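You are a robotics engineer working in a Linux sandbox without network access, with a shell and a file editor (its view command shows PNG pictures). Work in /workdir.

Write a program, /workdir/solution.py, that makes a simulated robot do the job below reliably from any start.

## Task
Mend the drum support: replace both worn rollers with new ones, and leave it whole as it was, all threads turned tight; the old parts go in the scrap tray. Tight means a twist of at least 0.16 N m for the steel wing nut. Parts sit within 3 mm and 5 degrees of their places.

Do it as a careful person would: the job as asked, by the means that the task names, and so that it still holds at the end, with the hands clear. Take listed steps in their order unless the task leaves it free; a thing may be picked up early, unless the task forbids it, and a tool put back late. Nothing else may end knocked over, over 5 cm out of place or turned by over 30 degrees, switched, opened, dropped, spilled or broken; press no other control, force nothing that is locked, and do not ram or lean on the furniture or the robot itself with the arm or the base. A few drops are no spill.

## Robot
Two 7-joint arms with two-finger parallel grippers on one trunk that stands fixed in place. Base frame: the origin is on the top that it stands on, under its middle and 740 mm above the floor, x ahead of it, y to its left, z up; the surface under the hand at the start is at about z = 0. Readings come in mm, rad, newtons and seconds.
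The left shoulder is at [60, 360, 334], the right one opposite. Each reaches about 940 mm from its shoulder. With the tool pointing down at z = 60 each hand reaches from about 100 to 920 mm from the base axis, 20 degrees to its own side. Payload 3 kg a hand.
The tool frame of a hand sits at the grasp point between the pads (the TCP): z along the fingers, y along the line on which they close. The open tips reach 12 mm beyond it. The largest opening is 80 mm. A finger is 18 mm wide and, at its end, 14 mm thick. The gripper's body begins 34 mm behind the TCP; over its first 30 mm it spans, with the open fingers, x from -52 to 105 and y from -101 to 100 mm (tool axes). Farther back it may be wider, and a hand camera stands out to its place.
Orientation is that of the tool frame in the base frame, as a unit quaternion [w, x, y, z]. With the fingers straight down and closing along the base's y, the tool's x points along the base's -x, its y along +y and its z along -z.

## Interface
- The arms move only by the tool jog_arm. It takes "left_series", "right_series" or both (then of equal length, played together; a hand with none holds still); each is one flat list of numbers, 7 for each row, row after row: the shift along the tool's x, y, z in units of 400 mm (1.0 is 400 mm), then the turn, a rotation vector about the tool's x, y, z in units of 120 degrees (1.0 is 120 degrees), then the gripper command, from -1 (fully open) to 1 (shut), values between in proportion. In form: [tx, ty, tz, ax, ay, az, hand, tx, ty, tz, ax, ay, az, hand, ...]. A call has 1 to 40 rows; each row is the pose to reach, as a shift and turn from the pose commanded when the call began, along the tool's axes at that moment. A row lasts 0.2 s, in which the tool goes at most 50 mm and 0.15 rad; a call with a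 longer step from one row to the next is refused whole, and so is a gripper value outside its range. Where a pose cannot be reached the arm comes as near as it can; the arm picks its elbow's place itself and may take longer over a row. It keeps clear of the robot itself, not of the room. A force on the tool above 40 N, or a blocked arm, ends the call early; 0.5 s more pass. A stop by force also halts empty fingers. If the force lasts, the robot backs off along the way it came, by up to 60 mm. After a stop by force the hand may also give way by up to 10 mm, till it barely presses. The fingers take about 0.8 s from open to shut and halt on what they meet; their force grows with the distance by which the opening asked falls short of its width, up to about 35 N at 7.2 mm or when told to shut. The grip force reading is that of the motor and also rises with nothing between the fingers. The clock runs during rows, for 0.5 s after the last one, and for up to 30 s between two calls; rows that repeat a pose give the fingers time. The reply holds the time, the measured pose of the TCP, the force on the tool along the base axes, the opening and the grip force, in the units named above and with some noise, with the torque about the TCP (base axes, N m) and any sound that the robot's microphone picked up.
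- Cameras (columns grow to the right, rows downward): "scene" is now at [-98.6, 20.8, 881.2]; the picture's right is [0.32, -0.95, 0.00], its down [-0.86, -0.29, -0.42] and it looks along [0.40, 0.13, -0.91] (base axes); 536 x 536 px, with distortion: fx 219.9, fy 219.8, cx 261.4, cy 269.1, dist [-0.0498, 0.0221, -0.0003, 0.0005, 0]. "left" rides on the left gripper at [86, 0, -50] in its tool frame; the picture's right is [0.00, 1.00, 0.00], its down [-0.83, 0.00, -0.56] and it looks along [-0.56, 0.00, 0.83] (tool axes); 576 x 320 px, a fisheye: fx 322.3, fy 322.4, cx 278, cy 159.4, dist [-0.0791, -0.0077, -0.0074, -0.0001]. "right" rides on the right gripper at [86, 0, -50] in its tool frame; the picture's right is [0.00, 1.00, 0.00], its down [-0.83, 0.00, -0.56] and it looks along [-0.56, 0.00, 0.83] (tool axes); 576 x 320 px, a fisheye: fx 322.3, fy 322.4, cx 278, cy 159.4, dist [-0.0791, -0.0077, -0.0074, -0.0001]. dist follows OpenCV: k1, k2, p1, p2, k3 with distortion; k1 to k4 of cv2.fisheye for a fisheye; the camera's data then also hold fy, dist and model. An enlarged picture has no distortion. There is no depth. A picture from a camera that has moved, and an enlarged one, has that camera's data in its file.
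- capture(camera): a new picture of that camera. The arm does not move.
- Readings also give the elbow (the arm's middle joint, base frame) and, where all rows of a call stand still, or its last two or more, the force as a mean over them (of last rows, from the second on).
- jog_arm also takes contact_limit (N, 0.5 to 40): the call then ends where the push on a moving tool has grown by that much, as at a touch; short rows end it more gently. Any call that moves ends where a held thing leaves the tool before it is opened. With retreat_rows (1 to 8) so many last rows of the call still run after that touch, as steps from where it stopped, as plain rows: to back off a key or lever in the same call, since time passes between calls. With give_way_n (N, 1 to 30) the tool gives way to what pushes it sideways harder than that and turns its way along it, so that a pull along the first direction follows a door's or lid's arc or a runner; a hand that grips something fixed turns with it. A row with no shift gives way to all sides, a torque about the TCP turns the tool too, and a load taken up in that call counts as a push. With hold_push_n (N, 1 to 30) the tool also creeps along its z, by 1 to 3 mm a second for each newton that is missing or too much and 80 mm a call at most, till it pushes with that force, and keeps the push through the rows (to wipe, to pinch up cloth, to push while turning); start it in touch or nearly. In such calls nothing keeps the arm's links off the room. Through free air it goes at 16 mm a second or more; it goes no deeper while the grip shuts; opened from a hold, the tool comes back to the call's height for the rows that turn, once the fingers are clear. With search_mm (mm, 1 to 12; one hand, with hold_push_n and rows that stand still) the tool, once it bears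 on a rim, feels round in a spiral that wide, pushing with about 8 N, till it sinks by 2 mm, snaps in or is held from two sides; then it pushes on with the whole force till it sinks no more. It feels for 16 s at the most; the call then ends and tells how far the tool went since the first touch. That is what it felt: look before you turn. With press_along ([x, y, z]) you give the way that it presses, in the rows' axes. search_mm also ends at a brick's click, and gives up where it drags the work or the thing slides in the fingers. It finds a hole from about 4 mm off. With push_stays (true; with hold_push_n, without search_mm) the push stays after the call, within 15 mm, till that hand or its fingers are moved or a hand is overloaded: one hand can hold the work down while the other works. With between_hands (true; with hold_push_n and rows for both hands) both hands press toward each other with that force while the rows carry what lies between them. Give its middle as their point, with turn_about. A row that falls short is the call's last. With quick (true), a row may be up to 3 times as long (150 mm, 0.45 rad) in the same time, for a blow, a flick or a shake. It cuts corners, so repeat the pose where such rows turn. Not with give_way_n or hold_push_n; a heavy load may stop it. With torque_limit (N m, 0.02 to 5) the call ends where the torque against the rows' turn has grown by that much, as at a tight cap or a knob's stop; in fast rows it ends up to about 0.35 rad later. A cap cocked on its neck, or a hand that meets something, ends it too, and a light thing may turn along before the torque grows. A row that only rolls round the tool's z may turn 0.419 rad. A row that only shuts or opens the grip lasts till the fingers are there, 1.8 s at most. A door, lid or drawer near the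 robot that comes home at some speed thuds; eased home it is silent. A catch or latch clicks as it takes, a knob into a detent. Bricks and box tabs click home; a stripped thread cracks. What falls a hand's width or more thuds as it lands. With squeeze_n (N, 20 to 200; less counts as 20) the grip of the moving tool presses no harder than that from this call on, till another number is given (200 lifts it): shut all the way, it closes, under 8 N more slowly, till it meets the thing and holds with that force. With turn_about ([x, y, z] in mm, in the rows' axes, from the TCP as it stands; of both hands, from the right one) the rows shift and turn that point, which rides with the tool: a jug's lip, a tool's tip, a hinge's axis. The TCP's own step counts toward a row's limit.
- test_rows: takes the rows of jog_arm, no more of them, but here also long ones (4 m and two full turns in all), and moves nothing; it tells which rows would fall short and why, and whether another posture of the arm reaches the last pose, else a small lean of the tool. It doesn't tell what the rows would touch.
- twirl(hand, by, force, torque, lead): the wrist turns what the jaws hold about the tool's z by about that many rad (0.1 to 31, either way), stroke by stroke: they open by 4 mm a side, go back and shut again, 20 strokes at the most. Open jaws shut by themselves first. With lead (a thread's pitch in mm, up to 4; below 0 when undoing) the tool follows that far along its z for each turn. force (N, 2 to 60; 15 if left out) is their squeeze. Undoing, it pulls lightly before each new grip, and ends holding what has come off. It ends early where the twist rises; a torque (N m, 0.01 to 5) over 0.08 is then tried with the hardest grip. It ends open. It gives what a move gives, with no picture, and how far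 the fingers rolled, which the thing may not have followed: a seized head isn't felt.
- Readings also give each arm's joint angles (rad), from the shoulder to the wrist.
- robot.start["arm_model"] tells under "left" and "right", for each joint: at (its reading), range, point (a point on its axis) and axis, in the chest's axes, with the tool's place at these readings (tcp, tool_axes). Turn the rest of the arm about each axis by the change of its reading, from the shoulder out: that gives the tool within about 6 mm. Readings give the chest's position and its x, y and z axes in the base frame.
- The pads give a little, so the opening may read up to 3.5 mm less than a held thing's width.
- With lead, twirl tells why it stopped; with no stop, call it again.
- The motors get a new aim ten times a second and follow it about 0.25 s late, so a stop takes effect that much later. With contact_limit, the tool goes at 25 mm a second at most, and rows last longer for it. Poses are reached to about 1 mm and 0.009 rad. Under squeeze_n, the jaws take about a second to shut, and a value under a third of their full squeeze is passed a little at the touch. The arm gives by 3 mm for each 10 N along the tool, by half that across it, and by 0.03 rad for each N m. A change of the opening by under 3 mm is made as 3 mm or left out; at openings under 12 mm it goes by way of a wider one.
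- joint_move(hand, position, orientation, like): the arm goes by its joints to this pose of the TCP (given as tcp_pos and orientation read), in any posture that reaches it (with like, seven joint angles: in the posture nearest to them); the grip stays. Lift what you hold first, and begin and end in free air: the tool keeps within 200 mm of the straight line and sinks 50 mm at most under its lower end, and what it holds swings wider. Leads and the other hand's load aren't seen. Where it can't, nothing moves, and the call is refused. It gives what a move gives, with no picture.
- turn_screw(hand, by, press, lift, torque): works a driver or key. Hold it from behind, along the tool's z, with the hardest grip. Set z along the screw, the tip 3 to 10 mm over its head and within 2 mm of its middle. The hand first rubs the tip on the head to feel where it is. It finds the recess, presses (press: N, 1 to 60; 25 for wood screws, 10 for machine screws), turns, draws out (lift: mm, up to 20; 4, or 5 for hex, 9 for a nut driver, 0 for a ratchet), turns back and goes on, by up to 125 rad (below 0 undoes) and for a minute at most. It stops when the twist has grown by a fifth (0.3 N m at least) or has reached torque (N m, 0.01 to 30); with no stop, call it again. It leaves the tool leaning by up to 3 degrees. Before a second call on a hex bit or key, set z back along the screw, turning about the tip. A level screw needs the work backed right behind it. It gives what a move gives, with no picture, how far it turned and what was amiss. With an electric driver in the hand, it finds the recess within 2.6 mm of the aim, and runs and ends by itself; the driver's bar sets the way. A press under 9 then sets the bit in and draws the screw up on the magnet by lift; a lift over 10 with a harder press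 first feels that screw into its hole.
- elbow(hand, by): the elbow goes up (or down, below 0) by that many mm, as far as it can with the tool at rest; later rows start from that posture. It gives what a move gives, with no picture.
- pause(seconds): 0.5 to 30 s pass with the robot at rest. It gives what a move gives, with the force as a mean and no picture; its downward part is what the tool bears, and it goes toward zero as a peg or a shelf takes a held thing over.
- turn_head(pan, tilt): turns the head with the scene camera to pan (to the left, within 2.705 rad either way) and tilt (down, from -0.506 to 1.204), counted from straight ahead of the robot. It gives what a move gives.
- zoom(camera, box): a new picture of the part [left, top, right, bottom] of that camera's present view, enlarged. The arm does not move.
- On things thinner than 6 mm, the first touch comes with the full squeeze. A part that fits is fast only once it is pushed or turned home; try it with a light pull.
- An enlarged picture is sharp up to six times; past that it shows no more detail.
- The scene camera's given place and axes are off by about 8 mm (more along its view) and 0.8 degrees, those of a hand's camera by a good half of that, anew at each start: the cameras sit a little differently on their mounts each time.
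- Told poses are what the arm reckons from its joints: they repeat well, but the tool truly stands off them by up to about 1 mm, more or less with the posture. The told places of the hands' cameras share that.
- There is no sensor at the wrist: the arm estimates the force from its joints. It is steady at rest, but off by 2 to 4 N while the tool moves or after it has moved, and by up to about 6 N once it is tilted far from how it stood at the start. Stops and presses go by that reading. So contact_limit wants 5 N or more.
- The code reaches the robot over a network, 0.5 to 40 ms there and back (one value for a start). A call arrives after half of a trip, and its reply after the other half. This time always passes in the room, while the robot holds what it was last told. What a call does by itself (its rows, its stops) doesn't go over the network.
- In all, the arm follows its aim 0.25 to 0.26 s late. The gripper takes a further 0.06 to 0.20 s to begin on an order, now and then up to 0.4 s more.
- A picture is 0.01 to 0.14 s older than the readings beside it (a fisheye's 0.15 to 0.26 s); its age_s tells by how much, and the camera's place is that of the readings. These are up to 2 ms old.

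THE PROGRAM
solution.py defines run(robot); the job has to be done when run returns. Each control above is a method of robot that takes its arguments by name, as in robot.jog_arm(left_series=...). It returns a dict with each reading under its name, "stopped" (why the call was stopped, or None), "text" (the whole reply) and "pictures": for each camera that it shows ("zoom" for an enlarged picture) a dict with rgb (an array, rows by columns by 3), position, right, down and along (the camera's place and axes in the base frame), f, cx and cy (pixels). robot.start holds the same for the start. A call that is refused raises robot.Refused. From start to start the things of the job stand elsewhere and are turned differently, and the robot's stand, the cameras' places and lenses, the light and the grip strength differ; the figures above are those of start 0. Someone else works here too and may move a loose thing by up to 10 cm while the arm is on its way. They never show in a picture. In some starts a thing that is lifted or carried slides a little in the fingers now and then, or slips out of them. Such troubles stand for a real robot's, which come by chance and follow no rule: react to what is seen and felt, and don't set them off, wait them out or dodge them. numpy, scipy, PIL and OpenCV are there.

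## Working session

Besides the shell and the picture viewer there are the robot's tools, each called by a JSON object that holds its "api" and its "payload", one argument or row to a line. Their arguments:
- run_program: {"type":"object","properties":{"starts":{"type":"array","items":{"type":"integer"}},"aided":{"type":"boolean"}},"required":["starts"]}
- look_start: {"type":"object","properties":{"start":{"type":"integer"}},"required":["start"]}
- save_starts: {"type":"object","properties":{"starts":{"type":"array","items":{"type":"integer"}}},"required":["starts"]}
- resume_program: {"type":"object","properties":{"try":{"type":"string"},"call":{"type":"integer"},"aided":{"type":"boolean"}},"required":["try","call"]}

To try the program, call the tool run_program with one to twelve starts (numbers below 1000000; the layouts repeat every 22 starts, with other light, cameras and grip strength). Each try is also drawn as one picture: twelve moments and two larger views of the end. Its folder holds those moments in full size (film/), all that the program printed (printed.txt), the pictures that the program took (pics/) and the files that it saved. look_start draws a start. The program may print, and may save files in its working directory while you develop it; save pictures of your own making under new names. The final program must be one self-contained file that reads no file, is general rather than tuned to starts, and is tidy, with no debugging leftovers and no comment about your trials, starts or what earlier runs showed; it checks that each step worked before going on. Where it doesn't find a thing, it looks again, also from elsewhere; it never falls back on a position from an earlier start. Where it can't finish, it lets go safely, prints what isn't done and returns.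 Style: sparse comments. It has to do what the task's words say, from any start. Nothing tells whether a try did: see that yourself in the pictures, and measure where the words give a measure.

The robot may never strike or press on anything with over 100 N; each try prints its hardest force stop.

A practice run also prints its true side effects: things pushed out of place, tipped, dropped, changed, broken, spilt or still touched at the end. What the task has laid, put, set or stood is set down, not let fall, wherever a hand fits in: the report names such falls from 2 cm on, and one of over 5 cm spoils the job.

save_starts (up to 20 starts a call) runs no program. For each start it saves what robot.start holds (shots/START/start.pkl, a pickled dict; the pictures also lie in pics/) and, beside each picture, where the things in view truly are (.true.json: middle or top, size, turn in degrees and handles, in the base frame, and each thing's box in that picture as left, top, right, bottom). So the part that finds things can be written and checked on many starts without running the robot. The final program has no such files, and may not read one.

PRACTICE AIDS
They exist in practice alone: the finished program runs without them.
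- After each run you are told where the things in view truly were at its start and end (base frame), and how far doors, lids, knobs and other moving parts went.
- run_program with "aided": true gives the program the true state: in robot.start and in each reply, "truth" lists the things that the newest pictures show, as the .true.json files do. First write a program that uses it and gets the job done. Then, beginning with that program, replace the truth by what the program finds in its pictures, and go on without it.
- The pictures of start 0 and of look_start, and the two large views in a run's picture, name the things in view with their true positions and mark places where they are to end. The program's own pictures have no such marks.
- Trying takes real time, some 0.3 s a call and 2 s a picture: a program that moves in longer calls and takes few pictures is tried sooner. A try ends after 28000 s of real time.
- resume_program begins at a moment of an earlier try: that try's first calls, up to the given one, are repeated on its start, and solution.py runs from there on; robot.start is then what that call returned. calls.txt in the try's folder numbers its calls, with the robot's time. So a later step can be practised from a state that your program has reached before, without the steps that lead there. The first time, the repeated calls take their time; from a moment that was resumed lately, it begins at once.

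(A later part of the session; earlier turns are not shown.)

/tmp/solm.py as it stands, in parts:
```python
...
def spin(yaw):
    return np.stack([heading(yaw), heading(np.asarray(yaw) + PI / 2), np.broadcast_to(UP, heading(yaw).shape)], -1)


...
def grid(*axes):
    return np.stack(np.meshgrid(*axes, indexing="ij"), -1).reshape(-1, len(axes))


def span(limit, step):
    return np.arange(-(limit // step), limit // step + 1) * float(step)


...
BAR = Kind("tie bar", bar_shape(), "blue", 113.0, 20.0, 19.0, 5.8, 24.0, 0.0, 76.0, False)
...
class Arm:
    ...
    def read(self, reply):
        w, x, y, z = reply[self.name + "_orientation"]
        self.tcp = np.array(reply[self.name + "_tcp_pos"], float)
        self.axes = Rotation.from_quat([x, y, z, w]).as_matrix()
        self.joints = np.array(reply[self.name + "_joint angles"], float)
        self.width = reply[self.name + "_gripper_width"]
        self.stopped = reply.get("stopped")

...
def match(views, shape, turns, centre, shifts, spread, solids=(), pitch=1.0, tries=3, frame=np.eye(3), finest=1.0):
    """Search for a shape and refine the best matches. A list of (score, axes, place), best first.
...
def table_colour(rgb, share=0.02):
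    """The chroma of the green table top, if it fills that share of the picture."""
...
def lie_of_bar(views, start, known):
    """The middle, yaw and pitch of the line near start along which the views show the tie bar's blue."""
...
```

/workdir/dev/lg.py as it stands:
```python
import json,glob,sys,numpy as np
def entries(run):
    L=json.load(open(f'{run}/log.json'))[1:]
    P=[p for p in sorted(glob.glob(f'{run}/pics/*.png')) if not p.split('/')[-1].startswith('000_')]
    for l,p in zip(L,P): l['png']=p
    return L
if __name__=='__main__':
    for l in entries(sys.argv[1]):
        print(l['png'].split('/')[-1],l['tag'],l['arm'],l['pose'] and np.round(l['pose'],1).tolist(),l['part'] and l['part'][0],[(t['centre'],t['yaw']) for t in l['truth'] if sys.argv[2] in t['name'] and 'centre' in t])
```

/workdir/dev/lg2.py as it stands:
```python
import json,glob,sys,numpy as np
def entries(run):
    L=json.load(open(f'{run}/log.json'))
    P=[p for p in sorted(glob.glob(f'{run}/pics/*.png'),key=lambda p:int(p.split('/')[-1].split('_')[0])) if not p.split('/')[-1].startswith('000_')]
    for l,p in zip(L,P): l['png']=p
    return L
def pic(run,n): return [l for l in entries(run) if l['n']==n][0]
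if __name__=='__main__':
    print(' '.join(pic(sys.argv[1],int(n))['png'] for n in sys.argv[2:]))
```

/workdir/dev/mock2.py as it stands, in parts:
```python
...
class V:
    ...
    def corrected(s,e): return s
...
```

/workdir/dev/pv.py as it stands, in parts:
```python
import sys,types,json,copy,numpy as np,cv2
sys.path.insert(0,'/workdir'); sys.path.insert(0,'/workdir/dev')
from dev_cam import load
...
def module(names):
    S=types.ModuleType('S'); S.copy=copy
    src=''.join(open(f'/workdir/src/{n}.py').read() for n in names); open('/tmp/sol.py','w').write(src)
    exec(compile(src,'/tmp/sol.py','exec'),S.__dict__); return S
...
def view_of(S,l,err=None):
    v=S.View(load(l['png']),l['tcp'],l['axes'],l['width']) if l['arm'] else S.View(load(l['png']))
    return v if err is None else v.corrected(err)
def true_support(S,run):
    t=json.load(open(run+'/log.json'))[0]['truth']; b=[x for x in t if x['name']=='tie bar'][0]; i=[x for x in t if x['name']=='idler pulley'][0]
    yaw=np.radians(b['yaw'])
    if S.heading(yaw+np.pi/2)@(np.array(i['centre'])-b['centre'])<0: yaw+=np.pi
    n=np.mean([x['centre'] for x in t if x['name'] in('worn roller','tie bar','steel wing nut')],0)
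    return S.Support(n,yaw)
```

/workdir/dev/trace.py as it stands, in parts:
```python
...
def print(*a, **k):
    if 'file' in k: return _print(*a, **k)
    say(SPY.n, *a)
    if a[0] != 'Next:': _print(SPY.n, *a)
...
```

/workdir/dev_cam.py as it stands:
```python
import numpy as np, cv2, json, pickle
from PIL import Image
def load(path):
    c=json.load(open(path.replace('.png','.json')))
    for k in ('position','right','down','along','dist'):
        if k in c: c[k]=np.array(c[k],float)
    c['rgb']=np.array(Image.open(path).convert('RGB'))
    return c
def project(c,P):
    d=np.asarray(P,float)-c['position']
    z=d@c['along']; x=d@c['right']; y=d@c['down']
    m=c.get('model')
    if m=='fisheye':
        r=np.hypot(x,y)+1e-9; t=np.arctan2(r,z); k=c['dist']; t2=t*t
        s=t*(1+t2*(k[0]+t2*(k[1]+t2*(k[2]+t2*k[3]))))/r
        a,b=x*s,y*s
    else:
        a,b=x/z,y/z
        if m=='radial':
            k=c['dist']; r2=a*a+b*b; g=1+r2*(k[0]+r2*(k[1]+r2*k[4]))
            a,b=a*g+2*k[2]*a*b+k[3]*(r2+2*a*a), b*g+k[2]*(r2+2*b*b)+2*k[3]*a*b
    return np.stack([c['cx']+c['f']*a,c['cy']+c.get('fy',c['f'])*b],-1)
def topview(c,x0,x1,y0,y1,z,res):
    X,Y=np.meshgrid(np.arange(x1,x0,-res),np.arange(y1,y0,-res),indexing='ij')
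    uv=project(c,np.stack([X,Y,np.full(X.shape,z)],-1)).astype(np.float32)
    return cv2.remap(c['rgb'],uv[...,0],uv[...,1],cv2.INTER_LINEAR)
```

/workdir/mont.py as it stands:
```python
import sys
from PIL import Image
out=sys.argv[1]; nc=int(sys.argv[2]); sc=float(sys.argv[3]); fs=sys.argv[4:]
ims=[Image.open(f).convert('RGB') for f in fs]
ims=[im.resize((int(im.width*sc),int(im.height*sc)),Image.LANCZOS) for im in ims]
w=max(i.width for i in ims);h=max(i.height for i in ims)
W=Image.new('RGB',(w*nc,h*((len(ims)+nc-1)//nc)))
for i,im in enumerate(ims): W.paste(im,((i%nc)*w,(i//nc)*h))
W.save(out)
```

```bash
cd /workdir; sed -n 1,120p src/c_view.py; python mont.py /tmp/m.png 2 1.2 runs/057_start14/pics/310_right.png runs/057_start14/pics/317_right.png runs/057_start14/pics/322_right.png runs/057_start14/pics/305_right.png
```

```text
# ---------------------------------------------------------------- pictures

class View:
    """A picture with its camera, and with the pose and opening of the hand that carried it."""

    def __init__(self, picture, tcp=np.zeros(3), tool=np.eye(3), opening=None):
        self.rgb = np.ascontiguousarray(picture["rgb"])
        self.position = np.array(picture["position"], float)
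        self.axes = np.column_stack([picture["right"], picture["down"], picture["along"]])
        self.focus = np.array([picture["f"], picture.get("fy", picture["f"])])
        self.middle = np.array([picture["cx"], picture["cy"]])
        self.model, self.dist = picture.get("model"), picture.get("dist")
        self.tcp, self.tool = np.array(tcp), np.array(tool)
        self.hand = [] if opening is None else [placed(hand_solid(opening), tcp, tool)]
        self.cache = {}

    def corrected(self, error):
        """The same picture, with the camera shifted and turned along the tool's axes."""
        view = copy.copy(self)
        view.position = self.position + self.tool @ error[:3]
        view.axes = rotation(self.tool @ error[3:]) @ self.axes
        return view

    def project(self, points):
        x, y, z = np.moveaxis((points - self.position) @ self.axes, -1, 0)
        k = self.dist
        if self.model == "fisheye":
            r = np.hypot(x, y) + 1e-9
            t = np.minimum(np.arctan2(r, z), 1.35)
            scale = t * (1 + t ** 2 * (k[0] + t ** 2 * (k[1] + t ** 2 * (k[2] + t ** 2 * k[3])))) / r
        else:
            scale = 1 / np.maximum(z, 1e-3)
            if self.model == "radial":
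                r2 = np.minimum((x * x + y * y) * scale ** 2, 9)
                scale = scale * (1 + r2 * (k[0] + r2 * (k[1] + r2 * k[4])))
        return np.stack([x * scale, y * scale], -1) * self.focus + self.middle

    def shows(self, points, solids=(), start=3.0):
        """Which of the points are in the picture and not behind the hand or a solid."""
        pixels = self.project(points)
        seen = ((pixels > 3) & (pixels < np.array(self.rgb.shape[1::-1]) - 4)).all(-1)
        for solid in (*self.hand, *solids):
            near = points[seen]
            if len(near):
                far = min(np.linalg.norm(near - self.position, axis=1).max() - 45, 320)
                probe = near[0] + unit(self.position - near[0]) * np.arange(0, far, 10)[:, None]
                steps = np.arange(start, far, 3.0)
                spread = np.linalg.norm(near - near[0], axis=1).max()
                close = np.interp(steps, np.arange(0, far, 10), solid(probe)) < spread + 15
                if close.any():
                    seen[seen] = unblocked(solid, near, self.position, steps[close])
        return seen

    def scale(self, point):
        """Pixels to the mm at that point."""
        return self.focus[0] / np.linalg.norm(point - self.position)

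    def toward(self, point, radius, pitch):
        """A small plain view aimed at the point, with pitch mm to a pixel; and the places that its pixels show."""
        along = unit(point - self.position)
        right = unit(np.cross(self.axes[:, 1], along))
        down, marks = np.cross(along, right), span(radius, pitch)
        plane = point + marks[:, None, None] * down + marks[:, None] * right
        smooth = cv2.GaussianBlur(self.rgb, (0, 0), max(0.1, 0.4 * pitch * self.scale(point)))
        pixels = self.project(plane).astype(np.float32)
        rgb = cv2.remap(smooth, pixels, None, cv2.INTER_LINEAR, borderMode=cv2.BORDER_REPLICATE)
        return View(dict(rgb=rgb, position=self.position, right=right, down=down, along=along, cx=len(marks) // 2,
                         cy=len(marks) // 2, f=np.linalg.norm(point - self.position) / pitch)), plane

    def normals(self, points, tangents):
        """Pixels of edge points, and the directions across the edges there."""
        pixels = self.project(points)
        return pixels, unit(self.project(points + 0.1 * tangents) - pixels)[..., ::-1] * (1, -1)

    def gradients(self, blur):
        """The colour structure tensor, scaled so that a step reads as the square of its log contrast."""
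        blur = 0.7 * 1.5 ** max(0, round(math.log(blur / 0.7, 1.5)))
        if blur not in self.cache:
            image = cv2.GaussianBlur(np.log(self.rgb.astype(np.float32) + 12), (0, 0), blur)
            gy, gx = np.gradient(image * np.float32(2.5 * math.hypot(blur, 0.8)), axis=(0, 1))
            self.cache[blur] = np.dstack([gx * gx, gx * gy, gy * gy]).reshape(*image.shape, 3).mean(-1)
        return self.cache[blur]


def sample(image, pixels):
    flat = pixels.reshape(-1, 2).astype(np.float32)
    values = cv2.remap(image, np.resize(flat, (len(flat) // 1024 + 1, 1024, 2)), None, cv2.INTER_LINEAR)
    return values.reshape(-1, *image.shape[2:])[:len(flat)].reshape(pixels.shape[:-1] + image.shape[2:])


def edge_response(tensor, normals):
    """The contrast across edges with these normals, and from 0 to 1 how much each looks like an edge."""
    x, y = normals[..., 0], normals[..., 1]
    across = np.maximum(tensor[..., 0] * x * x + 2 * tensor[..., 1] * x * y + tensor[..., 2] * y * y, 0)
    along = np.maximum(tensor[..., 0] + tensor[..., 2] - across, 0)
    return np.sqrt(across), across / (across + 5 * along + 0.08 ** 2)


# ---------------------------------------------------------------- laying shapes on the edges in pictures

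def edge_maps(view, point, radius, pitch, solids):
    """A small view toward the point, and for eight directions how near each of its pixels is to such an edge."""
    small, plane = view.toward(point, radius, pitch)
    tensor = small.gradients(0.7)
    pixels = grid(*[np.arange(len(plane))] * 2)[:, ::-1].reshape(*plane.shape[:2], 2)
    seen = view.shows(plane[::3, ::3].reshape(-1, 3), solids, start=16).reshape(plane[::3, ::3].shape[:2])
    seen = cv2.resize(seen.astype(np.uint8), plane.shape[:2], interpolation=cv2.INTER_NEAREST) > 0
    maps = []
    for normal in heading(np.arange(8) * PI / 8)[:, :2]:
        size, sure = edge_response(tensor, normal)
        size = size.astype(np.float32)
        ridge = (size >= sample(size, pixels + normal)) & (size >= sample(size, pixels - normal))
        near = cv2.GaussianBlur(cv2.dilate((sure * ridge).astype(np.float32), np.ones((3, 3))), (0, 0), 0.9)
        maps.append(np.where(seen, near - 0.5 * cv2.GaussianBlur(near, (0, 0), 5), 0.2))
    return small, np.array(maps, np.float32)


def search(views, shape, turns, centre, shifts, pitch, solids=()):
```

```bash
cd /workdir; cat dev/pv.py; cat > dev/p29.py <<'EOF'
import sys,re,glob; sys.path.insert(0,'/workdir/dev')
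from pv import *
from lg2 import entries
S=module(['a_core','c_view','c_tint']); np.set_printoptions(suppress=True,linewidth=200,precision=2)
import os
for f in sorted(glob.glob('runs/0[2-9]*/trace.txt')):
    run=os.path.dirname(f); T=open(f).read().split('\n')
    if not os.path.exists(run+'/log.json'): continue
    L=None; cur=None
    for t in T:
        if 'Next:' in t: cur=t
        if t.strip().startswith('inspect') and 'True' in t and cur and 'tie bar' in cur and 'err' in t:
            n=int(t.split()[1]); L=L or entries(run)
            E=[l for l in L if l['n']<=n and 'png' in l][-3:]
            tr=[x for x in E[-1]['truth'] or [] if x['name']=='tie bar']
            if not tr or 'zoom' in E[-1]['png']: continue
            tr=tr[0]
            V=[]
            for l in E:
                v=view_of(S,l); v.table=S.table_colour(v.rgb)
                if v.table is None: v.table=np.zeros(3)
                V.append(v.corrected(np.array(l['error'])))
            centre,yaw,slope=S.lie_of_bar(V,np.array(tr['centre'],float),[])
            angles = S.grid(yaw + S.span(0.03, 0.03), S.span(0.05, 0.05) - slope, np.arange(20) * np.pi / 10)
            turns = S.Rotation.from_euler("ZYX", angles).as_matrix()
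            shifts = S.grid(S.span(16, 4), S.span(9, 3), S.span(12, 3)) @ S.spin(yaw).T
            res=S.match(V,S.BAR.shape,turns,centre,shifts,[5,5,5,.3,.3,.3],[],1.5,6,finest=1.5)
            print(run,n,'true',tr['centre'],tr['tilt'],'lie',centre)
            print('    ',' | '.join(f"{sc:.2f} z{(pl+ax@S.BAR.shape.middle)[2]:.0f} t{np.degrees(np.arccos(min(1,ax[2,2]))):.0f}" for sc,ax,pl in res),flush=True)
EOF
timeout 560 python dev/p29.py
```

```text
import sys,types,json,copy,numpy as np,cv2
sys.path.insert(0,'/workdir'); sys.path.insert(0,'/workdir/dev')
from dev_cam import load
from lg import entries
def module(names):
    S=types.ModuleType('S'); S.copy=copy
    src=''.join(open(f'/workdir/src/{n}.py').read() for n in names); open('/tmp/sol.py','w').write(src)
    exec(compile(src,'/tmp/sol.py','exec'),S.__dict__); return S
def draw(S,sightings,solids=(),scale=1):
    ims={}
    for view,shape,axes,place in sightings:
        im=ims.setdefault(id(view.rgb),cv2.resize(view.rgb,None,fx=scale,fy=scale))
        p,t=S.seen_edges(view,shape,axes,place,solids)
        for u in view.project(place+p@axes.T): cv2.circle(im,tuple(np.round(((u+.5)*scale-.5)*8).astype(int)),12,(255,0,255),-1,cv2.LINE_AA,3)
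    return list(ims.values())
def save(path,ims,cols,scale=1):
    ims=[cv2.resize(i,None,fx=scale,fy=scale,interpolation=cv2.INTER_AREA) for i in ims]
    h=max(i.shape[0] for i in ims); w=max(i.shape[1] for i in ims)
    W=np.zeros((h*((len(ims)+cols-1)//cols),w*cols,3),np.uint8)
    for k,i in enumerate(ims): W[k//cols*h:k//cols*h+i.shape[0],k%cols*w:k%cols*w+i.shape[1]]=i
    cv2.imwrite(path,W[...,::-1])
def view_of(S,l,err=None):
    v=S.View(load(l['png']),l['tcp'],l['axes'],l['width']) if l['arm'] else S.View(load(l['png']))
    return v if err is None else v.corrected(err)
def true_support(S,run):
    t=json.load(open(run+'/log.json'))[0]['truth']; b=[x for x in t if x['name']=='tie bar'][0]; i=[x for x in t if x['name']=='idler pulley'][0]
    yaw=np.radians(b['yaw'])
    if S.heading(yaw+np.pi/2)@(np.array(i['centre'])-b['centre'])<0: yaw+=np.pi
    n=np.mean([x['centre'] for x in t if x['name'] in('worn roller','tie bar','steel wing nut')],0)
    return S.Support(n,yaw)Traceback (most recent call last):
  File "/workdir/dev/p29.py", line 15, in <module>
    tr=[x for x in E[-1]['truth'] or [] if x['name']=='tie bar']
                   ~^^^^
IndexError: list index out of range
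```

View /tmp/m.png

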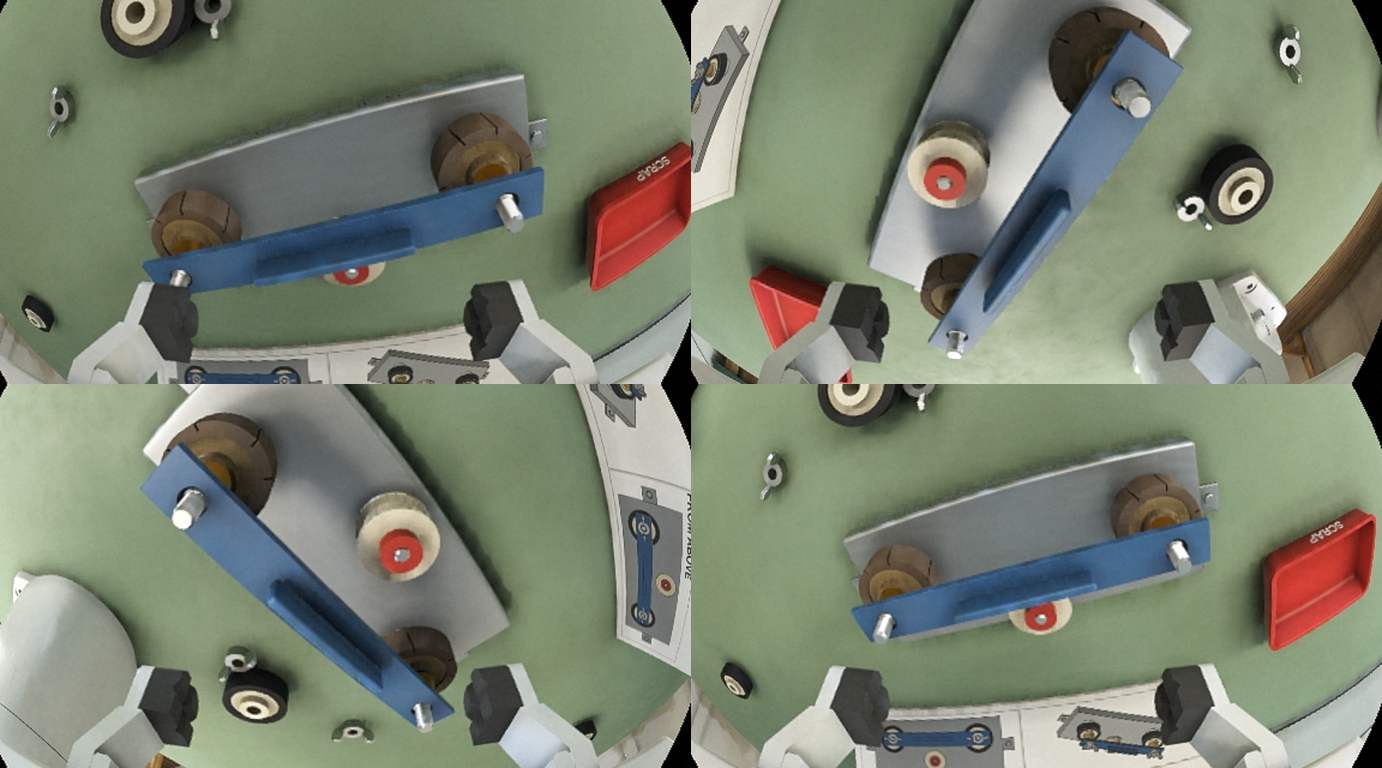

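```bash
cd /workdir; sed -i "s/            tr=\[x for x in E\[-1\]/            if len(E)<3: continue\n            tr=[x for x in E[-1]/" dev/p29.py; timeout 570 python dev/p29.py
```

```text
runs/051_start26 239 true [379.0, 216.0, 86.0] 0 lie [379.35 216.75  71.93]
     0.53 z71 t180 | 0.48 z85 t1 | 0.48 z71 t180 | 0.46 z71 t180 | 0.39 z70 t168 | 0.36 z68 t160
runs/051_start26 267 true [734.0, 455.0, 10.0] 0 lie [735.82 454.34   0.  ]
     0.49 z9 t0 | 0.48 z9 t0 | 0.41 z9 t0 | 0.40 z9 t1 | 0.40 z9 t0 | 0.31 z11 t119
runs/051_start33 483 true [442.0, 155.0, 10.0] 0 lie [443.3  153.96   3.18]
     0.32 z13 t18 | 0.32 z9 t122 | 0.31 z12 t22 | 0.31 z12 t21 | 0.30 z12 t22 | 0.30 z12 t22
runs/051_start33 755 true [473.0, 124.0, 10.0] 0 lie [473.81 124.93   0.15]
     0.50 z9 t2 | 0.50 z9 t2 | 0.41 z9 t2 | 0.41 z9 t2 | 0.39 z9 t2 | 0.31 z9 t117
runs/051_start33 780 true [633.0, 336.0, 10.0] 0 lie [629.26 333.5    0.07]
     0.53 z9 t1 | 0.51 z9 t1 | 0.48 z9 t1 | 0.43 z9 t1 | 0.37 z9 t19 | 0.31 z8 t17
runs/051_start34 354 true [373.0, -293.0, 10.0] 0 lie [ 369.93 -293.9     2.42]
     0.54 z10 t0 | 0.54 z10 t0 | 0.46 z10 t0 | 0.45 z10 t0 | 0.44 z10 t0 | 0.30 z15 t5
runs/051_start34 625 true [373.0, -319.0, 10.0] 0 lie [ 373.15 -319.57    0.  ]
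     0.52 z9 t0 | 0.44 z10 t1 | 0.43 z10 t0 | 0.42 z9 t0 | 0.41 z10 t1 | 0.31 z9 t124
runs/051_start34 653 true [409.0, -496.0, 10.0] 0 lie [ 410.45 -496.54    0.01]
     0.57 z9 t1 | 0.57 z9 t1 | 0.47 z9 t1 | 0.47 z9 t1 | 0.46 z9 t1 | 0.32 z10 t123
runs/051_start35 222 true [365.0, 79.0, 10.0] 0 lie [364.63  76.04   2.48]
     0.40 z11 t3 | 0.37 z10 t4 | 0.36 z15 t26 | 0.33 z9 t2 | 0.32 z10 t3 | 0.32 z12 t4
runs/051_start35 570 true [396.0, 48.0, 10.0] 0 lie [395.07  46.56   0.01]
     0.60 z9 t1 | 0.60 z9 t1 | 0.51 z9 t1 | 0.49 z9 t1 | 0.48 z9 t1 | 0.35 z2 t147
runs/054_start27 242 true [386.0, 98.0, 10.0] 0 lie [388.16  98.08   5.53]
     0.48 z10 t0 | 0.37 z16 t1 | 0.36 z11 t16 | 0.35 z11 t16 | 0.33 z10 t3 | 0.32 z11 t15
runs/054_start27 694 true [411.0, 86.0, 10.0] 0 lie [411.71  86.01   0.03]
     0.62 z10 t1 | 0.62 z10 t1 | 0.52 z10 t1 | 0.50 z10 t1 | 0.49 z10 t1 | 0.27 z12 t116
runs/054_start27 724 true [443.0, 117.0, 10.0] 0 lie [444.48 116.45   0.01]
     0.60 z10 t0 | 0.53 z10 t1 | 0.50 z11 t0 | 0.49 z11 t0 | 0.48 z11 t0 | 0.47 z9 t19
runs/054_start27 752 true [463.0, 135.0, 10.0] 0 lie [464.15 134.87   0.01]
     0.61 z10 t0 | 0.60 z10 t0 | 0.52 z10 t1 | 0.50 z10 t1 | 0.49 z10 t1 | 0.48 z9 t19
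runs/054_start27 781 true [444.0, 116.0, 10.0] 0 lie [444.88 115.48   0.01]
     0.60 z10 t0 | 0.58 z10 t0 | 0.50 z10 t0 | 0.48 z10 t0 | 0.47 z10 t0 | 0.47 z8 t20
runs/054_start27 813 true [425.0, 96.0, 10.0] 0 lie [425.94  95.56   0.  ]
     0.62 z10 t0 | 0.62 z10 t0 | 0.58 z10 t1 | 0.51 z10 t1 | 0.51 z10 t1 | 0.51 z10 t1
runs/054_start27 841 true [444.0, 115.0, 10.0] 0 lie [444.73 114.73   0.01]
     0.57 z10 t0 | 0.53 z10 t0 | 0.47 z10 t0 | 0.46 z10 t0 | 0.45 z10 t0 | 0.43 z8 t21
runs/054_start27 873 true [425.0, 95.0, 10.0] 0 lie [426.64  94.45   0.01]
     0.65 z10 t0 | 0.65 z10 t0 | 0.65 z10 t0 | 0.58 z11 t1 | 0.55 z10 t0 | 0.54 z11 t1
runs/054_start27 901 true [395.0, 64.0, 10.0] 0 lie [396.32  64.08   0.01]
     0.59 z10 t0 | 0.57 z10 t0 | 0.49 z10 t0 | 0.48 z10 t0 | 0.48 z10 t0 | 0.48 z10 t0
runs/054_start27 930 true [364.0, 33.0, 10.0] 0 lie [364.83  32.39   0.  ]
     0.55 z10 t0 | 0.53 z10 t0 | 0.52 z10 t1 | 0.45 z10 t0 | 0.44 z10 t0 | 0.43 z10 t0
runs/054_start27 962 true [345.0, 14.0, 10.0] 0 lie [346.39  13.58   0.01]
     0.57 z10 t0 | 0.51 z9 t1 | 0.49 z9 t1 | 0.47 z10 t0 | 0.46 z10 t0 | 0.44 z8 t20
runs/054_start27 992 true [327.0, -6.0, 10.0] 0 lie [327.78  -6.45   0.  ]
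     0.58 z10 t0 | 0.58 z10 t0 | 0.51 z10 t0 | 0.48 z10 t0 | 0.47 z10 t0 | 0.47 z10 t0
runs/054_start27 1020 true [308.0, -26.0, 10.0] 0 lie [309.33 -26.01   0.01]
     0.55 z9 t0 | 0.48 z9 t1 | 0.47 z9 t1 | 0.45 z9 t0 | 0.44 z9 t0 | 0.42 z7 t20
runs/054_start27 1048 true [277.0, -57.0, 10.0] 0 lie [278.32 -57.72   0.01]
     0.56 z10 t0 | 0.48 z9 t1 | 0.47 z9 t0 | 0.45 z10 t0 | 0.44 z10 t0 | 0.43 z8 t19
runs/054_start27 1084 true [393.0, 576.0, 10.0] 0 lie [390.62 576.45   1.88]
     0.64 z10 t1 | 0.64 z10 t1 | 0.57 z10 t1 | 0.54 z10 t1 | 0.53 z10 t1 | 0.35 z9 t123
runs/054_start29 301 true [436.0, 150.0, 10.0] 0 lie [437.4  147.29   3.31]
     0.37 z15 t3 | 0.37 z9 t5 | 0.33 z6 t124 | 0.33 z6 t124 | 0.33 z7 t124 | 0.32 z6 t124
runs/054_start29 777 true [437.0, 105.0, 10.0] 0 lie [435.7  104.71   0.01]
     0.62 z9 t1 | 0.62 z9 t1 | 0.51 z9 t1 | 0.50 z9 t1 | 0.33 z8 t118 | 0.32 z9 t119
runs/054_start29 809 true [424.0, 448.0, 10.0] 0 lie [423.1  450.98   1.99]
     0.62 z9 t1 | 0.62 z9 t1 | 0.62 z9 t1 | 0.61 z9 t1 | 0.51 z9 t1 | 0.50 z9 t1
runs/054_start37 330 true [373.0, 85.0, 17.0] 42 lie [370.01  89.1    7.18]
     0.41 z16 t40 | 0.39 z4 t142 | 0.35 z15 t39 | 0.34 z16 t39 | 0.33 z16 t38 | 0.32 z16 t38
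runs/054_start37 359 true [390.0, 68.0, 8.0] 126 lie [385.34  71.74   7.93]
     0.60 z7 t125 | 0.60 z7 t125 | 0.60 z7 t125 | 0.51 z16 t55 | 0.51 z7 t125 | 0.50 z7 t125
runs/054_start37 389 true [391.0, 41.0, 8.0] 126 lie [385.71  44.39   7.65]
     0.61 z7 t125 | 0.60 z7 t125 | 0.60 z7 t125 | 0.53 z16 t55 | 0.52 z7 t125 | 0.51 z7 t125
runs/054_start37 425 true [435.0, 518.0, 8.0] 126 lie [431.78 524.15   6.42]
     0.57 z7 t126 | 0.54 z7 t122 | 0.48 z7 t121 | 0.47 z15 t58 | 0.47 z15 t58 | 0.46 z7 t121
runs/054_start37 446 true [418.0, 534.0, 10.0] 0 lie [414.67 533.52   0.46]
     0.56 z9 t0 | 0.56 z9 t0 | 0.44 z9 t1 | 0.44 z9 t1 | 0.38 z10 t122 | 0.34 z10 t122
runs/056_start29 308 true [438.0, 148.0, 17.0] 40 lie [435.1  152.56   9.37]
     0.45 z7 t139 | 0.40 z18 t42 | 0.35 z19 t41 | 0.35 z10 t139 | 0.34 z19 t41 | 0.27 z15 t35
runs/056_start29 342 true [464.0, 116.0, 10.0] 0 lie [462.22 114.95   0.  ]
     0.55 z10 t1 | 0.55 z10 t1 | 0.46 z10 t1 | 0.45 z10 t1 | 0.35 z9 t125 | 0.34 z9 t125
runs/056_start29 691 true [445.0, 96.0, 10.0] 0 lie [443.03  94.87   0.  ]
     0.59 z9 t2 | 0.59 z9 t2 | 0.49 z9 t2 | 0.48 z9 t1 | 0.32 z8 t118 | 0.31 z9 t116
runs/056_start29 721 true [443.0, 91.0, 10.0] 0 lie [441.31  90.3    0.01]
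     0.60 z10 t1 | 0.60 z10 t1 | 0.51 z10 t1 | 0.51 z10 t1 | 0.35 z8 t125 | 0.33 z8 t125
runs/056_start29 749 true [475.0, 122.0, 10.0] 0 lie [474.76 122.33   0.02]
     0.53 z10 t1 | 0.46 z10 t1 | 0.45 z10 t0 | 0.43 z10 t1 | 0.43 z10 t0 | 0.32 z7 t140
runs/056_start29 778 true [444.0, 91.0, 10.0] 0 lie [442.08  89.54   0.02]
     0.56 z9 t2 | 0.56 z9 t2 | 0.45 z9 t1 | 0.45 z9 t2 | 0.33 z8 t122 | 0.32 z8 t124
runs/056_start29 813 true [425.0, 71.0, 10.0] 0 lie [424.03  70.21   0.  ]
     0.58 z10 t1 | 0.58 z10 t1 | 0.48 z10 t1 | 0.48 z10 t1 | 0.36 z8 t125 | 0.34 z8 t124
runs/056_start29 848 true [424.0, 447.0, 10.0] 0 lie [421.03 448.09   2.98]
     0.52 z10 t1 | 0.51 z10 t1 | 0.50 z10 t0 | 0.42 z10 t1 | 0.41 z10 t1 | 0.37 z10 t22
runs/056_start29 890 true [422.0, 449.0, 10.0] 0 lie [419.18 450.12   2.47]
     0.56 z9 t1 | 0.56 z9 t0 | 0.45 z9 t1 | 0.45 z9 t1 | 0.44 z9 t0 | 0.37 z9 t21
runs/057_start14 281 true [315.0, 271.0, 86.0] 0 lie [315.08 270.33  71.72]
     0.58 z71 t179 | 0.57 z86 t2 | 0.50 z71 t179 | 0.50 z71 t179 | 0.50 z71 t179 | 0.38 z82 t16
runs/057_start14 320 true [220.0, 219.0, 8.0] 126 lie [214.56 219.75   9.83]
     0.53 z9 t126 | 0.52 z9 t127 | 0.49 z9 t127 | 0.46 z9 t127 | 0.35 z10 t108 | 0.34 z12 t108
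runs/057_start26 245 true [310.0, 321.0, 10.0] 0 lie [306.88 320.43   0.02]
     0.59 z9 t0 | 0.59 z9 t1 | 0.50 z8 t1 | 0.49 z8 t1 | 0.48 z8 t1 | 0.48 z8 t1
runs/057_start26 498 true [310.0, 321.0, 10.0] 0 lie [308.67 321.73   0.61]
     0.62 z9 t0 | 0.62 z9 t0 | 0.49 z9 t0 | 0.49 z9 t0 | 0.37 z9 t124 | 0.35 z8 t124
runs/057_start26 541 true [312.0, 323.0, 10.0] 0 lie [310.09 323.19   0.89]
     0.60 z9 t0 | 0.60 z9 t0 | 0.46 z9 t0 | 0.46 z9 t0 | 0.36 z8 t124 | 0.34 z8 t124
runs/057_start30 443 true [390.0, 435.0, 10.0] 0 lie [386.56 434.3    0.65]
     0.53 z9 t1 | 0.53 z9 t1 | 0.47 z9 t1 | 0.43 z9 t1 | 0.34 z11 t32 | 0.32 z8 t130
runs/057_start30 487 true [376.0, 358.0, 29.0] 12 lie [375.47 357.59  18.23]
     0.56 z13 t168 | 0.56 z13 t168 | 0.54 z28 t12 | 0.54 z28 t12 | 0.45 z11 t168 | 0.45 z15 t168
runs/057_start30 537 true [387.0, 538.0, 10.0] 0 lie [384.78 539.88   2.96]
     0.50 z10 t1 | 0.50 z10 t1 | 0.40 z10 t1 | 0.40 z11 t25 | 0.40 z10 t1 | 0.40 z10 t1
runs/057_start35 450 true [409.0, 66.0, 10.0] 0 lie [408.2   65.48   0.01]
     0.64 z9 t1 | 0.63 z9 t1 | 0.54 z9 t1 | 0.53 z9 t1 | 0.51 z9 t1 | 0.35 z9 t119
runs/057_start35 475 true [408.0, 64.0, 10.0] 0 lie [407.29  63.46   0.  ]
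     0.61 z10 t1 | 0.61 z10 t1 | 0.51 z10 t1 | 0.48 z10 t1 | 0.48 z10 t1 | 0.37 z2 t149
runs/057_start35 508 true [408.0, 64.0, 10.0] 0 lie [407.01  63.48   0.01]
     0.63 z9 t1 | 0.53 z9 t1 | 0.53 z9 t1 | 0.52 z9 t1 | 0.51 z9 t1 | 0.37 z10 t119
runs/057_start35 540 true [407.0, 64.0, 10.0] 0 lie [405.98  63.78   0.  ]
     0.59 z10 t2 | 0.53 z10 t2 | 0.50 z10 t1 | 0.48 z10 t2 | 0.47 z10 t2 | 0.37 z10 t119
runs/057_start42 248 true [343.0, 181.0, 86.0] 0 lie [343.89 183.17  72.95]
     0.57 z70 t179 | 0.52 z85 t2 | 0.51 z70 t179 | 0.50 z70 t179 | 0.49 z70 t179 | 0.48 z70 t179
runs/057_start42 281 true [359.0, 609.0, 10.0] 0 lie [357.03 611.29   3.31]
     0.58 z9 t0 | 0.58 z9 t0 | 0.55 z9 t0 | 0.46 z9 t0 | 0.45 z9 t0 | 0.43 z13 t2
runs/057_start42 522 true [358.0, 608.0, 10.0] 0 lie [355.73 610.64   3.61]
     0.66 z9 t0 | 0.66 z9 t0 | 0.54 z9 t0 | 0.53 z9 t0 | 0.53 z9 t0 | 0.34 z8 t124
runs/057_start42 562 true [349.0, 534.0, 8.0] 126 lie [353.09 530.74   5.51]
     0.59 z8 t126 | 0.59 z8 t126 | 0.46 z7 t126 | 0.46 z7 t126 | 0.45 z7 t126 | 0.40 z16 t54
runs/057_start42 594 true [356.0, 610.0, 8.0] 126 lie [360.81 607.     5.27]
     0.64 z7 t126 | 0.64 z7 t126 | 0.56 z7 t126 | 0.54 z7 t126 | 0.53 z7 t126 | 0.25 z14 t173
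runs/057_start42 621 true [373.0, 593.0, 10.0] 0 lie [370.77 594.81   3.44]
     0.60 z10 t0 | 0.60 z10 t0 | 0.60 z10 t0 | 0.49 z10 t0 | 0.47 z10 t0 | 0.37 z13 t25
```

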